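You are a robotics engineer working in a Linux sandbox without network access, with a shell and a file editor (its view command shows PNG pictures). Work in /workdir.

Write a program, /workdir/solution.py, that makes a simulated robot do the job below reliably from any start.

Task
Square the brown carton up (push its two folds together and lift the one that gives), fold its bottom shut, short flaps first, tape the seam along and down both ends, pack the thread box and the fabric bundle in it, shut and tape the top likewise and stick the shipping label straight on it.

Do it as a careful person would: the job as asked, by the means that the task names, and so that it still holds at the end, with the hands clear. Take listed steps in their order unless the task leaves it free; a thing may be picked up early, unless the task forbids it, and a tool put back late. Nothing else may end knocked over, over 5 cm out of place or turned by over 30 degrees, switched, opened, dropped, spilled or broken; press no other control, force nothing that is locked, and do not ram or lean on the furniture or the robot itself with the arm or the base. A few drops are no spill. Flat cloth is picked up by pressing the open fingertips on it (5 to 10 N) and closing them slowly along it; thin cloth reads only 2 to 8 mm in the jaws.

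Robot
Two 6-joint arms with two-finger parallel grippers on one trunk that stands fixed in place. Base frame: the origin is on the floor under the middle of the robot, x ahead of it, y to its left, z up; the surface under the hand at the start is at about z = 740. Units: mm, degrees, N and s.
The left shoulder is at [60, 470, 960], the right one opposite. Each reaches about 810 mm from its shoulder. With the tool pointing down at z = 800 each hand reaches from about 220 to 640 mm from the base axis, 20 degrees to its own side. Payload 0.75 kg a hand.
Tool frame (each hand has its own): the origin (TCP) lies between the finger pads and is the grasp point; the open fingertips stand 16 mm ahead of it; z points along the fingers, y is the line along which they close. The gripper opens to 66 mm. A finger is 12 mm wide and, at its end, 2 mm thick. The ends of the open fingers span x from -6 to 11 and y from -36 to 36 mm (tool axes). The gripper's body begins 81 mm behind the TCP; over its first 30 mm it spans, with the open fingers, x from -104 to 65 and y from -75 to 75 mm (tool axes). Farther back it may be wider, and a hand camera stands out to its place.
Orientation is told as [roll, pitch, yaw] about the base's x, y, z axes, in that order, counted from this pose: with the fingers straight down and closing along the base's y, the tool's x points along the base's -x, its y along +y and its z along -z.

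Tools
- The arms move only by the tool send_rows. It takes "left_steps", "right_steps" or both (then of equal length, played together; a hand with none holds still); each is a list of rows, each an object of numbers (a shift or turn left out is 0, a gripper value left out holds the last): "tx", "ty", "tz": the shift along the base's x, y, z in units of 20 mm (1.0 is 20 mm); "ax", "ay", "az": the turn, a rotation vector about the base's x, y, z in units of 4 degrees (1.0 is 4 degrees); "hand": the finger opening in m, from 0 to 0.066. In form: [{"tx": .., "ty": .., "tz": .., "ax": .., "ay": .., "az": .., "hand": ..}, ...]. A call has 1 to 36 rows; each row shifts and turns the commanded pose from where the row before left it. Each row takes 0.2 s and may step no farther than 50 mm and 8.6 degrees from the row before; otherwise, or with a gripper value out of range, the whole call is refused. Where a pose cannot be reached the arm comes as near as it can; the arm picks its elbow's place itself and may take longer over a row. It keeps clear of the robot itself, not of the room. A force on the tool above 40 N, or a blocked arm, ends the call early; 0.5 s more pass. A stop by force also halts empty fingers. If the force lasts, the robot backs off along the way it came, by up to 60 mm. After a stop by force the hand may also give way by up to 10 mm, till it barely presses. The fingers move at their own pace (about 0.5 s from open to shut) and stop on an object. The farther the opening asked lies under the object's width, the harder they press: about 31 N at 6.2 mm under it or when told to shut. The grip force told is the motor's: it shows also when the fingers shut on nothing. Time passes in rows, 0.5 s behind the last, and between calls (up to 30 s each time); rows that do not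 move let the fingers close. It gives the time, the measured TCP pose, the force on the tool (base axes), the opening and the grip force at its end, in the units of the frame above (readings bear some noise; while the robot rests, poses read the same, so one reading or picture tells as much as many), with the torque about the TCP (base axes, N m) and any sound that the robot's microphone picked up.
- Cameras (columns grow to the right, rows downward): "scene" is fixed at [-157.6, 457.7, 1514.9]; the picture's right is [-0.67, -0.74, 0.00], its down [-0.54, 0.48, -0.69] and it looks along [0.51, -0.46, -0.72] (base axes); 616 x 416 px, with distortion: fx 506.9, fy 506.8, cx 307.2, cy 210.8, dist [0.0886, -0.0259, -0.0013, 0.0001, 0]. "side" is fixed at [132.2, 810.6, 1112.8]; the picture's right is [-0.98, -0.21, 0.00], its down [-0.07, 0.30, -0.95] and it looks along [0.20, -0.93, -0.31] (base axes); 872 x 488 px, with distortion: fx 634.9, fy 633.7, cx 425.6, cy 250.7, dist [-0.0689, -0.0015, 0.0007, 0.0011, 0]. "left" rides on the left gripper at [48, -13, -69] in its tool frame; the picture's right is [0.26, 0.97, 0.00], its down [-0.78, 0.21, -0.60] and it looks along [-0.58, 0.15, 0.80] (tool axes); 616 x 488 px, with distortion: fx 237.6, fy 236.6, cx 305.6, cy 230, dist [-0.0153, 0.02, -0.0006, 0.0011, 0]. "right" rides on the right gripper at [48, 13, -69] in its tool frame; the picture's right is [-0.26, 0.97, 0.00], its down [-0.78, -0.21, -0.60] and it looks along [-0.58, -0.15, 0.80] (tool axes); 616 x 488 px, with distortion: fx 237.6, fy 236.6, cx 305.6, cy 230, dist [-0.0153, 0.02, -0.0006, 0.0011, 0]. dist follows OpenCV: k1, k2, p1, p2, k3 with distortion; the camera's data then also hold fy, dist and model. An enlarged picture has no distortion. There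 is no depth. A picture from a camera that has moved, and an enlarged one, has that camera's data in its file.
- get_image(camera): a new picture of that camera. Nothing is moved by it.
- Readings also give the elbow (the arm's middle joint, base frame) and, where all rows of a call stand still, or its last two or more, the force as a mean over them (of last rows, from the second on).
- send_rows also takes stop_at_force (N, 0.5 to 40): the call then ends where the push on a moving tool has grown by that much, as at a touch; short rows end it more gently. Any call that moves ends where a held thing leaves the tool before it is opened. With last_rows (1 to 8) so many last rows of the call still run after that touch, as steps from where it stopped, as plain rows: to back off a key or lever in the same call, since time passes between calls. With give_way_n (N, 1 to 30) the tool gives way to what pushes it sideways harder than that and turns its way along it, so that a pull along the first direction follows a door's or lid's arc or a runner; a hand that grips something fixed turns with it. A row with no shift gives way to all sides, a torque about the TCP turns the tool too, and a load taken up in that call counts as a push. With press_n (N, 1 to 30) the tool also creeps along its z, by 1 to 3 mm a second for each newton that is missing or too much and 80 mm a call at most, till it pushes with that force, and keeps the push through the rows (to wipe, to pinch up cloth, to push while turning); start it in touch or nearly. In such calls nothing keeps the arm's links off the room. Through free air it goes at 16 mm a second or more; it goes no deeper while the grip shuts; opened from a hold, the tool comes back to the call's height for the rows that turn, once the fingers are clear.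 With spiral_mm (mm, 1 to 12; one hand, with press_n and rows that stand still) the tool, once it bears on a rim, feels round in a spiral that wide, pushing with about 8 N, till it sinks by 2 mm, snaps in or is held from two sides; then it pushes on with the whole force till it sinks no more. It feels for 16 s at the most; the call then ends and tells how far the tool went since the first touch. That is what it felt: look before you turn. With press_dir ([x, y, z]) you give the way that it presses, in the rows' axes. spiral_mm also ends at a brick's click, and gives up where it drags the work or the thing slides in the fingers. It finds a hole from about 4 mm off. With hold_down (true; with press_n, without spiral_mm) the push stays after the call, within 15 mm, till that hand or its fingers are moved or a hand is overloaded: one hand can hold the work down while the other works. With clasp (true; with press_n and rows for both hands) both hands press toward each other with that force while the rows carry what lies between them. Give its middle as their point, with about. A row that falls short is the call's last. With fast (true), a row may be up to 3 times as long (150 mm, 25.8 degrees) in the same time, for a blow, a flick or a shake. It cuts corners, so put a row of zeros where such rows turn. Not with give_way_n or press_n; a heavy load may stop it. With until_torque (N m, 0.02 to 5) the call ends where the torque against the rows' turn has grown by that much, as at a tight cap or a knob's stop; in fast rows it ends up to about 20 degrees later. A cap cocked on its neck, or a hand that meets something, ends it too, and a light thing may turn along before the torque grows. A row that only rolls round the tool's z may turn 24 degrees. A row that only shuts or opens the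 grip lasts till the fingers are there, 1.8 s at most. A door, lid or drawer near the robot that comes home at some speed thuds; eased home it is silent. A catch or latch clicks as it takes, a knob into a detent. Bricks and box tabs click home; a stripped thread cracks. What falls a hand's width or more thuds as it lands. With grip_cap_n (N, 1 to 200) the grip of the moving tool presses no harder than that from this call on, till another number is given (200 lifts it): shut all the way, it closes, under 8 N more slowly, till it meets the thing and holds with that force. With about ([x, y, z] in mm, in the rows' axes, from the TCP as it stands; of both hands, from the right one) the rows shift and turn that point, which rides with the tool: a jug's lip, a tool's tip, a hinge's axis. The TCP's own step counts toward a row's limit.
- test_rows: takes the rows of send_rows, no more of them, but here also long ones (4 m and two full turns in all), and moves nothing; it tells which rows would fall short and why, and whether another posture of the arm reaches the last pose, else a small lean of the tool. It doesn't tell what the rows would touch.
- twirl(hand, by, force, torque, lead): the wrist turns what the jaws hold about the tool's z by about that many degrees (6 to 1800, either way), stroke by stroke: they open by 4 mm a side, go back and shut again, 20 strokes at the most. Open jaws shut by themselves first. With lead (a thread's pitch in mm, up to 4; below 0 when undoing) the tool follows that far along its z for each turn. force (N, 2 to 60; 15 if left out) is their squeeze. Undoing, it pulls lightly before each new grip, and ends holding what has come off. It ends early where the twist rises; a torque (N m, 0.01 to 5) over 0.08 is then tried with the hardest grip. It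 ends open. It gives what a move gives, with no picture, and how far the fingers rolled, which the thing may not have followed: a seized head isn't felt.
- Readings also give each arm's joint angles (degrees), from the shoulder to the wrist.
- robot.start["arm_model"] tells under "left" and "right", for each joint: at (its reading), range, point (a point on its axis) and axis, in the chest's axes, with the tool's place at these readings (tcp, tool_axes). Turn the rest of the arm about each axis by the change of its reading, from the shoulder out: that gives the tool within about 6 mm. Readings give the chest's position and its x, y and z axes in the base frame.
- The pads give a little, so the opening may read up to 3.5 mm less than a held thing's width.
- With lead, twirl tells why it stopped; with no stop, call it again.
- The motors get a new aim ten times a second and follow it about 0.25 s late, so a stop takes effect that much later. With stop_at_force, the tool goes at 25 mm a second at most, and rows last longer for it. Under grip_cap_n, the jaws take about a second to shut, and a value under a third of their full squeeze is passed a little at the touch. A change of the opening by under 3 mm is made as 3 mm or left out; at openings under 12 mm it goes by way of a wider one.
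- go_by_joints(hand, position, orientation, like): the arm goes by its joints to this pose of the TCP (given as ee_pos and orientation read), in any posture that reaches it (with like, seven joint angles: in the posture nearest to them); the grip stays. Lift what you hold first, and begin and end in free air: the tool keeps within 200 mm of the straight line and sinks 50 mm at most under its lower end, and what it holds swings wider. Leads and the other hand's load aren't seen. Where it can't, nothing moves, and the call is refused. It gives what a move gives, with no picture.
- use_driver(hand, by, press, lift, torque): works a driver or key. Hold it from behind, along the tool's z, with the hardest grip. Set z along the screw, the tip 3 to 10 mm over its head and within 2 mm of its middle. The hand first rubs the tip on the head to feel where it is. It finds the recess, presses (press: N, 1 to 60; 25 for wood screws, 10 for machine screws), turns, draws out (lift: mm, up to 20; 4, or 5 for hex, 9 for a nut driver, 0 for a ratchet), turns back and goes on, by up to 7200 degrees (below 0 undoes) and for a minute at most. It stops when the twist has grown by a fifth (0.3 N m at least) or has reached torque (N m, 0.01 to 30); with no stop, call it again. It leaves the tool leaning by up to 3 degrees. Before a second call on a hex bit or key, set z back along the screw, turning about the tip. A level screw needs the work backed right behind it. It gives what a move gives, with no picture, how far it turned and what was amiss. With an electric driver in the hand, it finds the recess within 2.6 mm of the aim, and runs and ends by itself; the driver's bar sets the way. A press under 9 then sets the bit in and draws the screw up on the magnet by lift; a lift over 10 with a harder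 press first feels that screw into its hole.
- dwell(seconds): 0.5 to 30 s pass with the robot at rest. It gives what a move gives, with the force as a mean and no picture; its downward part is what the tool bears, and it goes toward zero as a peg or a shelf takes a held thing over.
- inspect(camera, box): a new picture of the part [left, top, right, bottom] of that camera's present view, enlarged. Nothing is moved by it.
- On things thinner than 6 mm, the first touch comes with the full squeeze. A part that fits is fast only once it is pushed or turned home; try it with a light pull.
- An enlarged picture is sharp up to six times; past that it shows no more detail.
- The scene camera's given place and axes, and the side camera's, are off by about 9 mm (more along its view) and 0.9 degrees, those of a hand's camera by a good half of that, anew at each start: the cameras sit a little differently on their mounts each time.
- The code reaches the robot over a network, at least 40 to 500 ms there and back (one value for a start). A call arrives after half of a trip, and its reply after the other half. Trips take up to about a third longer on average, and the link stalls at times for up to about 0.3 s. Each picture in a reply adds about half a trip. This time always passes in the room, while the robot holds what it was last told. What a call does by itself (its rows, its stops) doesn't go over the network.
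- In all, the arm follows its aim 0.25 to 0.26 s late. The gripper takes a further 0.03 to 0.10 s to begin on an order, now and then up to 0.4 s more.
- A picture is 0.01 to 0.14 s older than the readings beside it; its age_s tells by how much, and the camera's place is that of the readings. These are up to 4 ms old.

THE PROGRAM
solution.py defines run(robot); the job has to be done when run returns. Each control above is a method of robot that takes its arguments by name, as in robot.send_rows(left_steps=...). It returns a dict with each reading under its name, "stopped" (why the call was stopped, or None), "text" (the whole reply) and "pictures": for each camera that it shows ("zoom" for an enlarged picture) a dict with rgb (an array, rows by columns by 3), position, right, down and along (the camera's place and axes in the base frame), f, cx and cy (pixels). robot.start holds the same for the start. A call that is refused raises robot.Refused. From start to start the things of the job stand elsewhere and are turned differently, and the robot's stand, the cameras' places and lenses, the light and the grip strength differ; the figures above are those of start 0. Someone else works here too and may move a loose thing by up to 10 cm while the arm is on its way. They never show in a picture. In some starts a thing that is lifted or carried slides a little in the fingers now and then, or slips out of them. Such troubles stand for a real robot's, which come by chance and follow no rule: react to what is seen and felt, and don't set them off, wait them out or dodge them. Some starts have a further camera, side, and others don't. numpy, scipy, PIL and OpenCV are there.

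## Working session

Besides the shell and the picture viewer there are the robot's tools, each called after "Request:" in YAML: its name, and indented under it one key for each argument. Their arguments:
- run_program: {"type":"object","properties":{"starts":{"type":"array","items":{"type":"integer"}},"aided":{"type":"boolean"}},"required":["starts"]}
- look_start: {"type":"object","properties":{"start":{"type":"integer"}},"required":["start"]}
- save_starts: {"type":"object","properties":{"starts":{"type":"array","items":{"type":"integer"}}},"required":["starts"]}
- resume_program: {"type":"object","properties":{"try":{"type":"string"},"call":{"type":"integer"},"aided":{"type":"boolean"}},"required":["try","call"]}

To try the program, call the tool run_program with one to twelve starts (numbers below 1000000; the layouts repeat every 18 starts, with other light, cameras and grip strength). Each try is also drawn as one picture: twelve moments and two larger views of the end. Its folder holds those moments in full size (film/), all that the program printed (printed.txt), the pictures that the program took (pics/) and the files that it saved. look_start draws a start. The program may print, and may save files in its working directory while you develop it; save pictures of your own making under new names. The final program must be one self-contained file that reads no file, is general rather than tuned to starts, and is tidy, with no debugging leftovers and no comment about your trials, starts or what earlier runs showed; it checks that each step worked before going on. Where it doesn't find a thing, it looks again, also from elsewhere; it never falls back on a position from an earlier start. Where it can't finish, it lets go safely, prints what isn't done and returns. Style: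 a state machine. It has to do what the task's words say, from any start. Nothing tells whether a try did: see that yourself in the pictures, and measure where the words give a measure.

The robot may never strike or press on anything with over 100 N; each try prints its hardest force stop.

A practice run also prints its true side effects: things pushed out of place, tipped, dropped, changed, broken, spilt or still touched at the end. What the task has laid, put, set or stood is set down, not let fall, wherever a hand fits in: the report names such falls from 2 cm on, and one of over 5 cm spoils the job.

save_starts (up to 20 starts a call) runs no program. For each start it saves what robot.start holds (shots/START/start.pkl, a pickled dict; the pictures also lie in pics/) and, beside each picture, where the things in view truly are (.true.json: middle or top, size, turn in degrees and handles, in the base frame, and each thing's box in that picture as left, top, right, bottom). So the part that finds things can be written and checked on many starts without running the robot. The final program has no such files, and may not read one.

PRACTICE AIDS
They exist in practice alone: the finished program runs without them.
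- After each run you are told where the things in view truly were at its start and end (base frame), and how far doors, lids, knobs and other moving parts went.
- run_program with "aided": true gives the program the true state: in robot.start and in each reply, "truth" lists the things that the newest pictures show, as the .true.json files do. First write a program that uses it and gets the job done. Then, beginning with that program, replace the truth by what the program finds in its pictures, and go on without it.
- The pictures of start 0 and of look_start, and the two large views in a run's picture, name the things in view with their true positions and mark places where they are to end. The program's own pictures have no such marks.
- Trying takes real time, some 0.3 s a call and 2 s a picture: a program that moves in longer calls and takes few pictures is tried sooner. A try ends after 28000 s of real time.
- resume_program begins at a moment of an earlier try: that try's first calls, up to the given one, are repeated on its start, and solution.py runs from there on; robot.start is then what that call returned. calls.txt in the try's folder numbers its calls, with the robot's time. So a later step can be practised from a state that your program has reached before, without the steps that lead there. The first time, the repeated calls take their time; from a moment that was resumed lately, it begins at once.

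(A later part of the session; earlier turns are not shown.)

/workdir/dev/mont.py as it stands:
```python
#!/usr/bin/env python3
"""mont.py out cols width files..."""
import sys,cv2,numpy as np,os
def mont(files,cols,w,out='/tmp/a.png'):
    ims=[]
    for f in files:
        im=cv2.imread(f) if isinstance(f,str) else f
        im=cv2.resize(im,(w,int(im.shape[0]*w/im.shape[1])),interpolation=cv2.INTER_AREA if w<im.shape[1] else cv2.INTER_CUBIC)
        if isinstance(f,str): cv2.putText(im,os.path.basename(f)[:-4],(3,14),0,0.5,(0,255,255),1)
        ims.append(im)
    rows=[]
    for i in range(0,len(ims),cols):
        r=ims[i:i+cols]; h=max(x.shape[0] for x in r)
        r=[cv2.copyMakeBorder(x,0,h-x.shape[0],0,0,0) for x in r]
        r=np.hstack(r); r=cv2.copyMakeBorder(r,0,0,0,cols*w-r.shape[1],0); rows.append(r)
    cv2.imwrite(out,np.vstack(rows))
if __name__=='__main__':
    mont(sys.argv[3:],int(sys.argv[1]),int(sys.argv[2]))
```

Request:
run_program:
  starts: [0]
  aided: true

```text
start 0: the program ran to its end; ended at 118 s after 91 calls; force stops 4, the hardest at 48 N; side effects: mo thread on the floor; picture: runs/022_start0/film.png
truly, at the start (base frame, mm): brown carton middle [345.0, 10.0, 742.0], turned -90.0 degrees; thread box middle [261.0, 295.0, 762.0], turned -78.0 degrees; brown carton inside top [300.0, 10.0, 818.0], turned -90.0 degrees; fabric bundle middle [465.0, -490.0, 759.0], turned 2.0 degrees; shipping label middle [485.0, 275.0, 815.0], turned -90.0 degrees; label feeder middle [511.0, 275.0, 777.0], turned -90.0 degrees; brown carton back wall middle [345.0, -140.0, 751.0], turned to 178.0 degrees (shut 90.0, open 0.0); brown carton back bottom flap middle [256.0, -140.0, 751.0], turned to 0.0 degrees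 (shut 90.0, open 0.0); brown carton back top flap middle [434.0, -140.0, 751.0], turned to 0.0 degrees (shut 90.0, open 0.0); brown carton left top flap middle [430.0, 40.0, 748.0], turned to 0.0 degrees (shut 90.0, open 0.0); brown carton front bottom flap middle [256.0, 10.0, 742.0], turned to 0.0 degrees (shut 90.0, open 0.0); brown carton left wall middle [345.0, 40.0, 748.0], turned to 2.0 degrees (shut 90.0, open 0.0); brown carton front top flap middle [434.0, 10.0, 742.0], turned to 0.0 degrees (shut 90.0, open 0.0); brown carton left bottom flap middle [260.0, 40.0, 748.0], turned to 0.0 degrees (shut 90.0, open 0.0); red tape gun middle [374.0, -366.0, 769.0], turned 10.0 degrees; leaflet middle [704.0, -65.0, 873.0], turned -90.0 degrees
truly, at the end (base frame, mm): brown carton middle [335.0, 277.0, 742.0], turned -90.0 degrees; brown carton inside top [290.0, 277.0, 818.0], turned -90.0 degrees; fabric bundle middle [465.0, -490.0, 759.0], turned 2.0 degrees; shipping label middle [532.0, 399.0, 815.0], turned -134.0 degrees; brown carton left wall middle [335.0, 307.0, 752.0], turned to 4.6 degrees (shut 90.0, open 0.0); brown carton left top flap middle [420.0, 306.0, 751.0], turned to 0.4 degrees (shut 90.0, open 0.0); brown carton left bottom flap middle [250.0, 308.0, 751.0], turned to 0.3 degrees (shut 90.0, open 0.0); brown carton right wall middle [333.0, 96.0, 748.0], turned to 4.6 degrees (shut 90.0, open 0.0); brown carton back wall middle [333.0, 127.0, 758.0], turned to 175.4 degrees (shut 90.0, open 0.0); brown carton right top flap middle [418.0, 96.0, 748.0], turned to -0.0 degrees (shut 90.0, open 0.0); brown carton front top flap middle [424.0, 276.0, 742.0], turned to -0.0 degrees (shut 90.0, open 0.0); brown carton back top flap middle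 [422.0, 126.0, 757.0], turned to 0.5 degrees (shut 90.0, open 0.0); brown carton front bottom flap middle [246.0, 277.0, 742.0], turned to 0.1 degrees (shut 90.0, open 0.0); brown carton right bottom flap middle [248.0, 97.0, 748.0], turned to 0.0 degrees (shut 90.0, open 0.0); label feeder middle [551.0, 381.0, 777.0], turned -134.0 degrees; brown carton back bottom flap middle [245.0, 128.0, 757.0], turned to 0.4 degrees (shut 90.0, open 0.0)
truly, parts that move: brown carton back wall turns from 90 (shut) to 0 (open) degrees: 178 at the start, 148.7 to 178 on the way, 175.4 at the end; brown carton back bottom flap turns from 90 (shut) to 0 (open) degrees: 0 at the start, 0 to 0.6 on the way, 0.4 at the end; brown carton back top flap turns from 90 (shut) to 0 (open) degrees: 0 at the start, 0 to 0.6 on the way, 0.5 at the end; brown carton left top flap turns from 90 (shut) to 0 (open) degrees: 0 at the start, 0 to 2.4 on the way, 0.4 at the end; brown carton front bottom flap turns from 90 (shut) to 0 (open) degrees: 0 at the start, -0.1 to 0.1 on the way, 0.1 at the end; brown carton left wall turns from 90 (shut) to 0 (open) degrees: 2 at the start, 2 to 31.3 on the way, 4.6 at the end; brown carton front top flap turns from 90 (shut) to 0 (open) degrees: 0 at the start, -1.5 to 0.7 on the way, -0 at the end; brown carton left bottom flap turns from 90 (shut) to 0 (open) degrees: 0 at the start, 0 to 0.4 on the way, 0.3 at the end
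```

```bash
cd /workdir; d=$(ls -d runs/* | tail -1); cut -c1-170 $d/log.txt | sed -E 's/ [a-z]+fK?=.*//; s/ g[0-9]+//g';  python3 dev/mont.py 4 450 $d/pics/*zoom.png
```

```text
   T  C[345.0, 10.0, 742.0] yaw-90.0 tilt0 bwK=178
in#6 | l tip 346 117 740 lead -1 -8 -6 F -8 13 8 | r tip 342 -262 741 lead 2 8 -6 F -7 -11 4  
push#7 | l tip 347 119 740 lead 0 0 0 F -2 2 2 | r tip 344 -259 741 lead 0 0 0 F 3 2 3 stopped in row 4 (right hand): the force on the tool passed its limit at 40
lift#8 | l tip 347 119 740 lead 0 0 0 F -1 2 -1 | r tip 339 -262 762 lead 4 2 8 F 1 0 -7  
snap#10 | l tip 347 119 740 lead 0 0 0 F 0 2 0 | r tip 338 -256 773 lead 5 4 10 F -3 -2 -9  
   T  C[346.0, 6.0, 742.0] yaw-91.0 tilt0 lw=2 bwK=178
[-6.  -6.6 39.9]
65#12 | l tip 347 119 740 lead 0 0 0 F -1 2 0 | r tip 339 -170 910 lead 0 1 1 F -9 -10 -2  
   T  C[346.0, 6.0, 742.0] yaw-91.0 tilt0 lw=2
   T rest C[346.0, 6.0, 742.0] yaw-91.0 tilt0 lw=2
72#19 | l tip 348 120 740 lead -1 -1 0 F -1 3 1 | r tip 348 -118 892 lead 0 2 3 F -8 -8 -2  
   T  C[347.0, 22.0, 799.0] yaw-91.0 tilt33 bwK=178 lw=2
clamp#21 | l tip 353 126 739 lead -6 -7 0 F 0 11 11 | r tip 367 -121 861 lead -18 14 -12 F 1 -25 22  
   T  C[355.0, 24.0, 792.0] yaw-89.0 tilt29 bwK=178 lw=2
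   T left gone C[344.0, 69.0, 781.0] yaw-90.0 tilt22 bwK=178
to 100#26 | l tip 347 205 874 lead -1 4 6 F 7 -5 -5 | r tip 349 -58 856 lead 0 3 3 F -10 -11 0  
   T  C[346.0, 121.0, 783.0] yaw-91.0 tilt23 bwK=178
   T rest C[344.0, 114.0, 742.0] yaw-92.0 tilt0 lw=2
72#39 | l tip 343 224 741 lead -2 1 -7 F -4 4 7 | r tip 347 -10 891 lead -1 2 4 F -10 -13 -1  
   T  C[345.0, 126.0, 800.0] yaw-91.0 tilt34 bwK=178 lw=2
clamp#41 | l tip 346 227 740 lead 0 0 0 F 0 1 4 | r tip 365 -13 875 lead 0 0 0 F 2 -2 1 stopped in row 6 (right hand): the force on the tool passed its limit at 4
   T  C[351.0, 126.0, 796.0] yaw-89.0 tilt31 bwK=178
   T left gone C[351.0, 126.0, 796.0] yaw-89.0 tilt31 bwK=178
to 115#46 | l tip 344 316 873 lead 1 1 7 F 2 -2 -8 | r tip 351 85 871 lead -5 2 -21 F -15 -31 9  
   T  C[365.0, 230.0, 797.0] yaw-97.0 tilt32 bwK=178
   T rest C[347.0, 214.0, 742.0] yaw-94.0 tilt0 lw=2
72#59 | l tip 345 323 741 lead -1 0 -5 F -4 3 8 | r tip 349 93 898 lead 1 0 -3 F -12 -20 -3  
   T  C[350.0, 226.0, 801.0] yaw-92.0 tilt35 bwK=178 lw=2
clamp#61 | l tip 346 325 740 lead 0 0 0 F -2 0 2 | r tip 360 99 881 lead 0 0 0 F -4 -9 2 stopped in row 6 (right hand): the force on the tool passed its limit at 
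   T  C[354.0, 218.0, 783.0] yaw-90.0 tilt23 bwK=155 lw=25
   T left gone C[354.0, 218.0, 784.0] yaw-90.0 tilt24 bwK=155
to 130#66 | l tip 344 413 874 lead 0 0 0 F 2 -2 -8 | r tip 358 145 898 lead 0 0 0 F -7 -16 15  [('right hand out of ', 'row 8 (row 8: the arm is stretched; short 
   T  C[354.0, 247.0, 786.0] yaw-91.0 tilt25 bwK=149
   T rest C[344.0, 241.0, 742.0] yaw-93.0 tilt0 lw=5
72#79 | l tip 342 351 741 lead 0 -1 -1 F 1 1 3 | r tip 350 118 896 lead -4 1 -1 F -13 -23 -2  
   T  C[345.0, 246.0, 790.0] yaw-92.0 tilt27 bwK=161
clamp#81 | l tip 343 354 741 lead -1 -4 0 F 3 6 -1 | r tip 361 127 880 lead -14 1 -31 F -5 -20 17  
   T  C[348.0, 246.0, 783.0] yaw-91.0 tilt23 bwK=155
   T left gone C[346.0, 249.0, 782.0] yaw-91.0 tilt23 bwK=155
to 145#86 | l tip 341 438 874 lead 0 0 0 F 1 -1 -8 | r tip 357 151 873 lead 0 0 0 F -5 -14 6  [('right hand out of ', 'row 3 (row 3: joint 2 at its end (1 is at t
   T  C[345.0, 283.0, 787.0] yaw-91.0 tilt25 bwK=165
   T rest C[335.0, 277.0, 742.0] yaw-90.0 tilt0 lw=5
```

View /tmp/a.png

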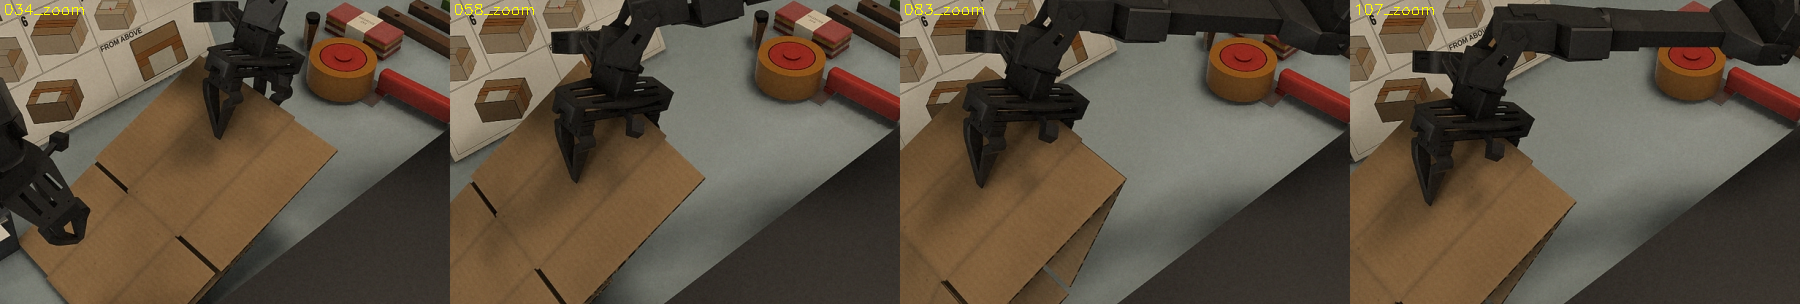

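```bash
cd /workdir; ls; ls runs | tail -30; cat src/a_geometry.py src/b_arms.py
```

```text
dev
pics
runs
shots
solution.py
src
start0
tl.py
002_start0
003_start0
004_start0
005_start0
006_start0
007_start0
008_start0
009_start0
010_start0
011_start0
012_start0
013_start0
014_start0
015_start0
016_start0
016_start18
016_start36
017_start0
018_start0
018_start18
018_start36
018_start54
019_start0
020_start0
020_start18
021_start0
022_start0
import cv2
import numpy as np
from scipy.spatial.transform import Rotation

# ---------------------------------------------------------------- geometry

EX, EY, EZ = np.eye(3)
DOWN = np.diag([-1.0, 1.0, -1.0])  # tool axes with the fingers straight down
TABLE = 740.0
HANDS = ("left", "right")
SIDE = {"left": 1.0, "right": -1.0}


def vec(*v):
    return np.array(v, float)


def unit(v):
    return np.asarray(v, float) / np.linalg.norm(v)


def sin(degrees):
    return np.sin(np.radians(degrees))


def cos(degrees):
    return np.cos(np.radians(degrees))


def wrap(degrees, period=360.0):
    return (degrees + period / 2) % period - period / 2


def turn(v):
    """Rotation matrix of a rotation vector in degrees."""
    angle = np.linalg.norm(v)
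    if angle < 1e-12:
        return np.eye(3)
    x, y, z = np.asarray(v, float) / angle
    k = np.array([[0, -z, y], [z, 0, -x], [-y, x, 0]])
    return np.eye(3) + sin(angle) * k + (1 - cos(angle)) * k @ k


def turn_of(matrix):
    """Rotation vector, in degrees, of a rotation matrix."""
    return np.degrees(Rotation.from_matrix(matrix).as_rotvec())


def rx(a):
    return turn((a, 0, 0))


def ry(a):
    return turn((0, a, 0))


def rz(a):
    return turn((0, 0, a))


def axes(z, x=None, y=None):
    """Axes with the given z, and x or y as near to the given one as can be."""
    z = unit(z)
    if x is None:
        x = np.cross(y, z)
    x = unit(x - z * (z @ x))
    return np.column_stack([x, np.cross(z, x), z])


def heading(v):
    return float(np.degrees(np.arctan2(v[1], v[0])))


class Pose:
    """A place p and axes R; `a @ b` is pose b, given in a, seen from outside a."""

    def __init__(self, p=(0, 0, 0), R=None):
        self.p = np.array(p, float)
        self.R = np.eye(3) if R is None else np.array(R, float)

    def __matmul__(self, other):
        return Pose(self.p + self.R @ other.p, self.R @ other.R)

    def __call__(self, points):
        return self.p + np.asarray(points, float) @ self.R.T

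    def inv(self):
        return Pose(-self.R.T @ self.p, self.R.T)

    def shifted(self, v):
        return Pose(self.p + v, self.R)

    def turned(self, v, about=None):
        about = self.p if about is None else about
        return Pose(about + turn(v) @ (self.p - about), turn(v) @ self.R)

    def toward(self, other, share):
        spin = turn(share * turn_of(other.R @ self.R.T))
        return Pose(self.p + share * (other.p - self.p), spin @ self.R)

    def gap(self, other):
        """Distance and angle to another pose."""
        return np.linalg.norm(other.p - self.p), np.linalg.norm(turn_of(other.R @ self.R.T))

    @property
    def yaw(self):
        return heading(self.R[:, 0])


def flat_pose(x, y, yaw, z=TABLE):
    return Pose((x, y, z), rz(yaw))


def block(low, high):
    """The eight corners of a box."""
    return np.array([(x, y, z) for x in (low[0], high[0]) for y in (low[1], high[1])
                     for z in (low[2], high[2])], float)


def drum(x, y, radius, bottom, top, sides=20):
    """Corners of a prism that stands for an upright cylinder."""
    a = np.arange(sides) * 360.0 / sides
    return np.array([(x + radius * cos(b), y + radius * sin(b), z) for b in a for z in (bottom, top)])


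# ---------------------------------------------------------------- arms

TIP = 16.0        # fingertips ahead of the TCP
WIDE = 66.0       # widest opening
FOREARM, WRIST = 300.0, 199.7
UPPER_ARM = vec(60, 0, 300)
LINK_TO_TOOL = np.array([[0, 0, 1.0], [0, 1, 0], [-1, 0, 0]])
JOINT_RANGE = np.array([[-175, 175], [-104, 70], [2, 178], [-175, 175], [-105, 126], [-175, 175.0]])


class Trouble(Exception):
    """A step went wrong in a way that its state cannot mend."""


def shoulder(hand):
    return vec(60, 470 * SIDE[hand], 960)


def forward(hand, q):
    """Tool pose at the joint angles q."""
    s = -SIDE[hand]
    upper = rz(s * q[0]) @ ry(q[1])
    fore = upper @ ry(q[2] - 90)
    link = fore @ rx(s * q[3]) @ ry(q[4]) @ rx(s * q[5])
    p = shoulder(hand) + upper @ UPPER_ARM + fore[:, 0] * FOREARM + link[:, 0] * WRIST
    return Pose(p, link @ LINK_TO_TOOL)


def inverse(hand, pose):
    """Joint angles for a tool pose (elbow up, wrist bent down), or None out of reach."""
    s = -SIDE[hand]
    link = pose.R @ LINK_TO_TOOL.T
    wrist = pose.p - WRIST * link[:, 0] - shoulder(hand)
    out, span, upper = np.hypot(*wrist[:2]), np.linalg.norm(wrist), np.linalg.norm(UPPER_ARM)
    bend = (upper ** 2 + span ** 2 - FOREARM ** 2) / (2 * upper * span)
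    if abs(bend) > 1:
        return None
    rise = np.degrees(np.arctan2(wrist[2], out) + np.arccos(bend))
    lean = 90 - rise - np.degrees(np.arctan2(UPPER_ARM[0], UPPER_ARM[2]))
    pitch = -heading((out - upper * cos(rise), wrist[2] - upper * sin(rise)))
    m = (rz(heading(wrist)) @ ry(pitch)).T @ link
    return vec(s * heading(wrist), lean, pitch - lean + 90, s * heading((-m[2, 0], m[1, 0])),
               np.degrees(np.arccos(np.clip(m[0, 0], -1, 1))), s * heading((m[0, 2], m[0, 1])))


def ease(hand, pose):
    """Degrees to spare at the tightest joint, a stretched arm and a straight wrist included."""
    q = inverse(hand, pose)
    if q is None:
        return -90.0
    return float(min((q - JOINT_RANGE[:, 0]).min(), (JOINT_RANGE[:, 1] - q).min(), q[4] - 8, q[2] - 18))


def tool(point, R, at=(0, 0, TIP)):
    """The tool pose with axes R that has its own point `at` (the fingertips' middle) at `point`."""
    return Pose(np.asarray(point, float) - R @ np.asarray(at, float), R)


class Arms:
    """Moves both arms; keeps the newest readings and the poses that the arms were last told."""

    def __init__(self, robot):
        self.robot = robot
        self.at, self.force, self.opening, self.joints = {}, {}, {}, {}
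        self.read(robot.start)
        self.aim = dict(self.at)

    def read(self, reply):
        self.reply = reply
        for hand in HANDS:
            angles = Rotation.from_euler("xyz", reply[hand + "_orientation"], degrees=True)
            self.at[hand] = Pose(reply[hand + "_ee_pos"], angles.as_matrix() @ DOWN)
            self.force[hand] = vec(*reply[hand + "_ft_force"])
            self.opening[hand] = reply[hand + "_grip_width"]
            self.joints[hand] = np.delete(reply[hand + "_joint angles"], 2)

    def tip(self, hand):
        return self.at[hand]((0, 0, TIP))

    def play(self, paths, grips=None, **options):
        """Runs one row for each pose of the paths. Returns whether all rows ran."""
        grips = grips or {}
        count = len(next(iter(paths.values())))
        for first in range(0, count, 36):
            steps = {}
            for hand, path in paths.items():
                rows = steps[hand + "_steps"] = []
                for pose in path[first:first + 36]:
                    before, self.aim[hand] = self.aim[hand], pose
                    step = np.r_[(pose.p - before.p) / 20, turn_of(pose.R @ before.R.T) / 4]
                    rows.append(dict(zip(("tx", "ty", "tz", "ax", "ay", "az"), step.tolist())))
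                    if hand in grips:
                        rows[-1]["hand"] = float(np.clip(grips[hand], 0, WIDE)) / 1000
            self.read(self.robot.send_rows(**steps, **options))
            if self.reply["stopped"] or any("out of reach" in key for key in self.reply):
                self.aim = dict(self.at)
                return False
        return True

    def move(self, goals, step=25.0, spin=6.0, rows=1, grips=None, **options):
        """Takes the hands together, on straight lines, through their poses (one or a list each)."""
        goals = {h: g if isinstance(g, list) else [g] for h, g in goals.items()}
        paths = {h: [self.aim[h]] for h in goals}
        for leg in zip(*goals.values()):
            gaps = [paths[h][-1].gap(g) for h, g in zip(goals, leg)]
            count = int(np.ceil(max([rows] + [max(d / step, a / spin) for d, a in gaps])))
            for h, goal in zip(goals, leg):
                start = paths[h][-1]
                paths[h] += [start.toward(goal, (i + 1) / count) for i in range(count)]
        return self.play({h: p[1:] for h, p in paths.items()}, grips, **options)

    def shift(self, shifts, **options):
        return self.move({h: self.aim[h].shifted(v) for h, v in shifts.items()}, **options)

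    def grip(self, grips, rows=4, **options):
        return self.move({h: self.aim[h] for h in grips}, rows=rows, grips=grips, **options)

    def swing(self, goals, grips=None):
        """Takes the hands through free air with their joints turning evenly."""
        ends = {h: (inverse(h, self.aim[h]), inverse(h, g)) for h, g in goals.items()}
        if any(a is None or b is None for a, b in ends.values()):
            return self.move(goals, grips=grips)
        count = 1
        for h, (a, b) in ends.items():
            probe = [forward(h, a + (b - a) * i / 12) for i in range(13)]
            gaps = np.array([p.gap(q) for p, q in zip(probe, probe[1:])]).max(0) * 12
            count = max(count, int(np.ceil(max(gaps[0] / 38, gaps[1] / 7.5))))
        return self.play({h: [forward(h, a + (b - a) * (i + 1) / count) for i in range(count)]
                          for h, (a, b) in ends.items()}, grips)

    def settle(self, goals, within=2.5, tries=3):
        """Corrects for the soft joints until the hands read as being at these poses."""
        for _ in range(tries):
            better = {}
            for h, goal in goals.items():
                miss, twist = goal.p - self.at[h].p, turn_of(goal.R @ self.at[h].R.T)
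                if np.linalg.norm(miss) > within or np.linalg.norm(twist) > 0.6 * within:
                    lead = np.clip(self.aim[h].p + miss - goal.p, -28, 28)
                    better[h] = Pose(goal.p + lead, turn(0.7 * twist) @ self.aim[h].R)
            if not better or not self.move(better, rows=2):
                return

    def lead(self, hand):
        """How far the told place lies from the one that is read."""
        return self.aim[hand].p - self.at[hand].p
```

```bash
cd /workdir; cat dev/ex.py dev/xl.py; cat runs/021_start0/solution.py; echo ------; cat solution.py
```

```text
"""experiment helpers on top of src/"""
import sys,glob,os,pickle,time
sys.path.insert(0,'/workdir/dev')
for f in sorted(glob.glob('/workdir/src/*.py')): exec(compile(open(f).read(),f,'exec'))
import xl
from xl import Rec,log,zoom,brief
np.set_printoptions(precision=1,suppress=True,linewidth=170)
def I(v): return ' '.join(str(int(round(x))) for x in np.ravel(v))
def show(A,tag='',hands=HANDS):
    t=f"{tag}#{getattr(A.robot,'_n','')}"
    for h in hands: t+=f" | {h[0]} tip {I(A.tip(h))} lead {I(A.lead(h))} F {I(A.force[h])} g{A.opening[h]:.0f}"
    print(t,A.reply['stopped'] or '',[(k[:18],v) for k,v in A.reply.items() if 'reach' in k or 'sound' in k or 'heard' in k] or '')
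def truth(A,tag='',cams=('side',),extra=()):
    T={}
    for c in cams:
        for t in A.robot.get_image(camera=c).get('truth',[]): T[t['name']]=t
    brief({'truth':list(T.values())},'   T '+tag)
    for n,t in T.items():
        if any(e in n for e in extra): print('     ',{k:v for k,v in t.items() if k not in('box','shut_open','moves')})
    return T
def startno(): return int(os.getcwd().split('start')[-1])
def wall(T):
    for n in('left wall','right wall'):
        if 'brown carton '+n in T: return T['brown carton '+n]['now']
    return 180-T['brown carton back wall']['now']
"""exploration helpers (dev only)"""
import numpy as np, cv2, json
from scipy.spatial.transform import Rotation as Rot
np.set_printoptions(precision=1,suppress=True,linewidth=160)
R0=np.diag([-1.,1,-1])
def rpy2R(o): return Rot.from_euler('xyz',o,degrees=True).as_matrix()@R0
def R2rpy(R): return Rot.from_matrix(R@R0).as_euler('xyz',degrees=True)
def rv(v): return Rot.from_rotvec(np.radians(np.array(v,float))).as_matrix()
def unit(v): v=np.array(v,float); return v/np.linalg.norm(v)
def frame(z,y=None,x=None):
    z=unit(z)
    if y is not None:
        y=np.array(y,float); y=unit(y-z*(y@z)); x=np.cross(y,z)
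    else:
        x=np.array(x,float); x=unit(x-z*(x@z)); y=np.cross(z,x)
    return np.c_[x,y,z]
class X:
    def __init__(s,robot,cmd=None):
        s.r=robot; s.last=robot.start
        s.cmd={h:[np.array(s.last[h+'_ee_pos'],float),rpy2R(s.last[h+'_orientation'])] for h in('left','right')}
        if cmd: s.cmd=cmd
    def pose(s,h): return np.array(s.last[h+'_ee_pos'],float),rpy2R(s.last[h+'_orientation'])
    def show(s,tag=''):
        o=s.last
        for h in('left','right'):
            print(tag,h[0],'t',o.get('t'),'p',o[h+'_ee_pos'],'cmd',s.cmd[h][0],'o',o[h+'_orientation'],R2rpy(s.cmd[h][1]),'F',o[h+'_ft_force'],'g',o[h+'_grip_width'],o[h+'_grasp_force'],o['stopped'] or '')
    def rows(s,h,p,R,n,hand=None):
        p0,Ra=s.cmd[h]
        p=p0 if p is None else np.array(p,float); R=Ra if R is None else R
        d=(p-p0)/n/20; w=np.degrees(Rot.from_matrix(R@Ra.T).as_rotvec())/n/4
        row=dict(tx=d[0],ty=d[1],tz=d[2],ax=w[0],ay=w[1],az=w[2])
        row={k:float(v) for k,v in row.items()}
        if hand is not None: row['hand']=hand/1000
        s.cmd[h]=[p,R]
        return [dict(row) for _ in range(n)]
    def need(s,h,p,R,step,turn):
        p0,Ra=s.cmd[h]
        a=0 if p is None else np.linalg.norm(np.array(p)-p0)/step
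        b=0 if R is None else np.degrees(Rot.from_matrix(R@Ra.T).magnitude())/turn
        return max(1,int(np.ceil(max(a,b))))
    def move(s,left=None,right=None,step=30,turn=6,n=None,quiet=False,**kw):
        t={h:(tuple(v)+(None,None))[:3] for h,v in(('left',left),('right',right)) if v is not None}
        n=n or max(s.need(h,v[0],v[1],step,turn) for h,v in t.items())
        rows={h:s.rows(h,v[0],v[1],n,v[2]) for h,v in t.items()}
        for i in range(0,n,36):
            s.last=s.r.send_rows(**{h+'_steps':v[i:i+36] for h,v in rows.items()},**kw)
            if s.last['stopped']: break
        if not quiet: s.show()
        return s.last
    def truth(s,cam='scene',names=None):
        o=s.r.get_image(camera=cam)
        for t in o.get('truth',[]):
            if names is None or any(n in t['name'] for n in names):
                print('   T',t['name'].replace('brown carton','C'),{k:v for k,v in t.items() if k in('centre','top','yaw','tilt','now','pivot')})
        return o
def project(pic,P):
    d=np.atleast_2d(np.array(P,float))-pic['position']
    u=d@pic['right']/(d@pic['along']); v=d@pic['down']/(d@pic['along'])
    if 'dist' in pic:
        k1,k2,p1,p2,k3=pic['dist']; r2=u*u+v*v; g=1+k1*r2+k2*r2*r2+k3*r2**3
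        u,v=u*g+2*p1*u*v+p2*(r2+2*u*u), v*g+p1*(r2+2*v*v)+2*p2*u*v
    return np.c_[pic['f']*u+pic['cx'],pic.get('fy',pic['f'])*v+pic['cy']]
def zoom(robot,cam,P,size):
    pic=robot.start['pictures'].get(cam) if cam in('scene','side') else None
    pic=pic or robot.get_image(camera=cam)['pictures'][cam]
    c=project(pic,P)[0]; s=size*pic['f']/((np.array(P)-pic['position'])@pic['along'])
    H,W=pic['rgb'].shape[:2]; sx=s*W/H
    return robot.inspect(camera=cam,box=[int(max(0,c[0]-sx/2)),int(max(0,c[1]-s/2)),int(min(W,c[0]+sx/2)),int(min(H,c[1]+s/2))])
import sys
def log():
    sys.stdout=open('log.txt','w',buffering=1)
def tip2tcp(tip,R): return np.array(tip,float)-16*R[:,2]
def brief(o,tag=''):
    s=tag
    for t in o.get('truth',[]):
        n=t['name']
        if n=='brown carton': s+=f" C{t['centre']} yaw{t['yaw']} tilt{t['tilt']}"
        elif n.startswith('brown carton') and 'now' in t: s+=' '+''.join(w[0] for w in n.split()[2:])+('K' if 'back' in n else '')+f"={t['now']:.0f}"
    print(s)
import pickle
class Rec:
    """wraps the robot, pickles every call"""
    def __init__(s,r):
        s._r=r; s.start=r.start; s.Refused=r.Refused; s._f=open('calls.pkl','wb'); s._n=0
        s._put('start',{},r.start)
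    def _put(s,name,kw,o):
        c={k:v for k,v in o.items() if k!='pictures'}
        c['pictures']={k:{a:b for a,b in p.items() if a!='rgb'} for k,p in o.get('pictures',{}).items()}
        pickle.dump((name,kw,c),s._f); s._f.flush()
    def __getattr__(s,name):
        def f(**kw):
            o=getattr(s._r,name)(**kw); s._n+=1; s._put(name,kw,o); return o
        return f
def load(d):
    out=[]; f=open(d+'/calls.pkl','rb')
    while True:
        try: out.append(pickle.load(f))
        except EOFError: return out
def _show(s,tag=''):
    o=s.last; t=f"{tag}#{getattr(s.r,'_n','')}"
    for h in('left','right'):
        p=np.array(o[h+'_ee_pos'])
        t+=f" {h[0]} {np.round(p).astype(int)} e{np.round(p-s.cmd[h][0]).astype(int)} F{np.round(o[h+'_ft_force']).astype(int)} g{o[h+'_grip_width']:.0f}"
    print(' '.join(t.split()),o['stopped'] or '',[ (k,v) for k,v in o.items() if 'reach' in k or 'sound' in k or 'heard' in k] or '')
X.show=_show
def _rel(s,left=None,right=None,n=None,step=10,**kw):
    """relative move: (shift, rotvec deg, hand)"""
    t={}
    for h,v in(('left',left),('right',right)):
        if v is None: continue
        v=(tuple(v)+(None,None))[:3]
        t[h]=(s.cmd[h][0]+np.array(v[0] if v[0] is not None else [0,0,0.]), rv(v[1])@s.cmd[h][1] if v[1] is not None else None, v[2])
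    return s.move(**t,n=n,step=step,**kw)
X.rel=_rel
def _sync(s,h=None):
    for k in([h] if h else('left','right')): s.cmd[k]=list(s.pose(k))
X.sync=_sync
def loadpic(f):
    p=json.load(open(f[:-4]+'.json'))
    for k in('position','right','down','along','dist'):
        if k in p: p[k]=np.array(p[k],float)
    p['rgb']=cv2.imread(f)[:,:,::-1].copy(); return p
def rectify(pic,o,ex,ey,xr,yr,res=0.4,grid=20):
    xs=np.arange(xr[0],xr[1],res); ys=np.arange(yr[1],yr[0],-res)
    Xg,Yg=np.meshgrid(xs,ys); P=np.array(o)+Xg[...,None]*np.array(ex)+Yg[...,None]*np.array(ey)
    uv=project(pic,P.reshape(-1,3)).reshape(Xg.shape+(2,)).astype(np.float32)
    im=cv2.remap(pic['rgb'][:,:,::-1].copy(),uv[...,0],uv[...,1],cv2.INTER_CUBIC)
    if grid:
        ov=im.copy()
        for v in range(int(np.ceil(xr[0]/grid)*grid),int(xr[1]),grid):
            c=int((v-xr[0])/res); cv2.line(ov,(c,0),(c,im.shape[0]),(255,255,0),1); cv2.putText(im,str(v),(c+1,10),0,0.35,(0,255,255),1)
        for v in range(int(np.ceil(yr[0]/grid)*grid),int(yr[1]),grid):
            c=int((yr[1]-v)/res); cv2.line(ov,(0,c),(im.shape[1],c),(255,255,0),1); cv2.putText(im,str(v),(1,c-1),0,0.35,(0,255,255),1)
        im=cv2.addWeighted(im,0.75,ov,0.25,0)
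    return im
exec(open('/workdir/dev/ex.py').read())
def lean(h,t,x): return axes((0,-SIDE[h]*sin(t),-cos(t)),x=x)
def down(A,g,grips):
    A.swing({h:p.shifted((0,0,50)) for h,p in g.items()},grips=grips)
    g={h:p.shifted((0,0,-45)) for h,p in g.items()}; A.move(g,step=14); A.settle(g)
    A.shift({h:(0,0,-17+g[h].p[2]-A.at[h].p[2]) for h in g},step=5)
def run(robot):
    log(); robot=Rec(robot); A=Arms(robot)
    T=truth(A); LOW=(2.5,-33,TIP)
    c=T['brown carton']['centre']; X=c[0]; yL=c[1]+107; yR=c[1]-257
    down(A,{'left':tool((X,yL+18,800),lean('left',18,-EY)),'right':tool((X,yR-18,800),lean('right',3,EY))},{'left':56,'right':56})
    A.shift({'left':(0,-26,4),'right':(0,12,5)},step=5); show(A,'in')
    A.shift({'right':(0,0,0)},rows=6,press_n=14,press_dir=[0,1,0],hold_down=True)
    for f,dz in[(14,30),(18,0),(18,12)]: A.shift({'right':(0,0,dz)},rows=7,press_n=f,press_dir=[0,1,0],hold_down=True)
    show(A,'snap'); T=truth(A); A.aim['right']=A.at['right'].shifted((0,4,10))
    yB=T['brown carton']['centre'][1]-105
    def R(t): return vec(X,yB-150*cos(t),743.5+150*sin(t))
    t0=wall(T); off=A.at['right'].p-R(t0); print(off)
    A.move({'right':[Pose(R(t)+off+(0,0,8),A.aim['right'].R) for t in np.arange(t0+5,66,5)]},step=14); show(A,'65'); T=truth(A)
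    A.move({'right':[Pose(R(t)+off+(0,-12,0),A.aim['right'].R) for t in np.arange(60,14,-5)]},step=20); A.shift({'right':(0,-10,60)}); T=truth(A,'rest')
    for tmax in(100,115,130,145):
        c=T['brown carton']['centre']; X=c[0]; yL=c[1]+107; yB=c[1]-105; t0=wall(T)
        if t0>85: break
        if tmax>100:
            down(A,{'left':tool((X,yL+14,800),lean('left',20,-EY))},{'left':56}); A.shift({'left':(0,-14,4)},step=5)
        def vee(t,tau,s):
            Rt=lean('right',tau,-EX); corner=R(t)+3.5*vec(0,-sin(t),-cos(t))
            return tool(corner+s*(Rt[:,2] if t<90-tau else vec(0,cos(t),-sin(t))),Rt,LOW)
        p=vee(t0,28,12); A.swing({'right':p.shifted((0,-22,50))},grips={'right':66}); A.move({'right':p.shifted((0,-18,-5))},step=15)
        A.move({'right':[vee(t,28,12).shifted((0,0,6)) for t in np.linspace(t0,72,8)]},step=14); show(A,'72'); truth(A)
        A.move({'right':vee(73,28,34).shifted((0,0,-20))},step=8); show(A,'clamp'); truth(A)
        A.shift({'left':(0,30,30)}); A.shift({'left':(0,60,110)}); truth(A,'left gone')
        ts=np.arange(78,tmax+1,4.); tau=np.interp(ts,[78,130],[28,16])
        A.move({'right':[vee(t,a,68*sin(a)/sin(t)+2).shifted((0,0,-18)) for t,a in zip(ts,tau)]},step=12); show(A,f'to {tmax}'); truth(A)
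        zoom(robot,'scene',(X,-40,830),400)
        A.shift({'right':(0,-40,50)},step=10); A.shift({'right':(0,-90,50)},step=20); T=truth(A,'rest')
------
exec(open('/workdir/dev/ex.py').read())
def lean(h,t,x): return axes((0,-SIDE[h]*sin(t),-cos(t)),x=x)
def down(A,g,grips):
    A.swing({h:p.shifted((0,0,50)) for h,p in g.items()},grips=grips)
    g={h:p.shifted((0,0,-45)) for h,p in g.items()}; A.move(g,step=14); A.settle(g)
    A.shift({h:(0,0,-17+g[h].p[2]-A.at[h].p[2]) for h in g},step=5)
def run(robot):
    log(); robot=Rec(robot); A=Arms(robot)
    T=truth(A); LOW=(2.5,-33,TIP)
    c=T['brown carton']['centre']; X=c[0]; yL=c[1]+107; yR=c[1]-257
    down(A,{'left':tool((X,yL+18,800),lean('left',18,-EY)),'right':tool((X,yR-18,800),lean('right',3,EY))},{'left':56,'right':56})
    A.shift({'left':(0,-26,4),'right':(0,12,5)},step=5); show(A,'in')
    y0=A.at['right'].p[1]; A.shift({'right':(0,20,0)},step=5); show(A,'push')
    A.shift({'right':(0,0,30)},step=5); show(A,'lift'); A.shift({'right':(0,8,0)},step=3); A.shift({'right':(0,0,12)},step=4)
    show(A,'snap'); T=truth(A)
    yB=T['brown carton']['centre'][1]-105
    def R(t): return vec(X,yB-150*cos(t),743.5+150*sin(t))
    t0=wall(T); off=A.at['right'].p-R(t0); print(off)
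    A.move({'right':[Pose(R(t)+off+(0,0,8),A.aim['right'].R) for t in np.arange(35,69,5)]},step=14); show(A,'65'); T=truth(A)
    A.move({'right':[Pose(R(t)+off+(0,-12,0),A.aim['right'].R) for t in np.arange(60,14,-5)]},step=20); A.shift({'right':(0,-10,60)}); T=truth(A,'rest')
    for tmax in(100,115,130,145):
        c=T['brown carton']['centre']; X=c[0]; yL=c[1]+107; yB=c[1]-105; t0=wall(T)
        if t0>85: break
        if tmax>100:
            down(A,{'left':tool((X,yL+14,800),lean('left',20,-EY))},{'left':56}); A.shift({'left':(0,-14,4)},step=5)
        def vee(t,tau,s):
            Rt=lean('right',tau,-EX); corner=R(t)+3.5*vec(0,-sin(t),-cos(t))
            return tool(corner+s*(Rt[:,2] if t<90-tau else vec(0,cos(t),-sin(t))),Rt,LOW)
        p=vee(t0,28,12); A.swing({'right':p.shifted((0,-22,50))},grips={'right':66}); A.move({'right':p.shifted((0,-18,-5))},step=15)
        A.move({'right':[vee(t,28,12).shifted((0,0,6)) for t in np.linspace(t0,72,8)]},step=14); show(A,'72'); truth(A)
        A.move({'right':vee(73,28,34).shifted((0,0,-20))},step=8); show(A,'clamp'); truth(A)
        A.shift({'left':(0,30,30)}); A.shift({'left':(0,60,110)}); truth(A,'left gone')
        ts=np.arange(78,tmax+1,4.); tau=np.interp(ts,[78,130],[28,16])
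        A.move({'right':[vee(t,a,68*sin(a)/sin(t)+2).shifted((0,0,-18)) for t,a in zip(ts,tau)]},step=12); show(A,f'to {tmax}'); truth(A)
        zoom(robot,'scene',(X,-40,830),400)
        A.shift({'right':(0,-40,50)},step=10); A.shift({'right':(0,-90,50)},step=20); T=truth(A,'rest')
```

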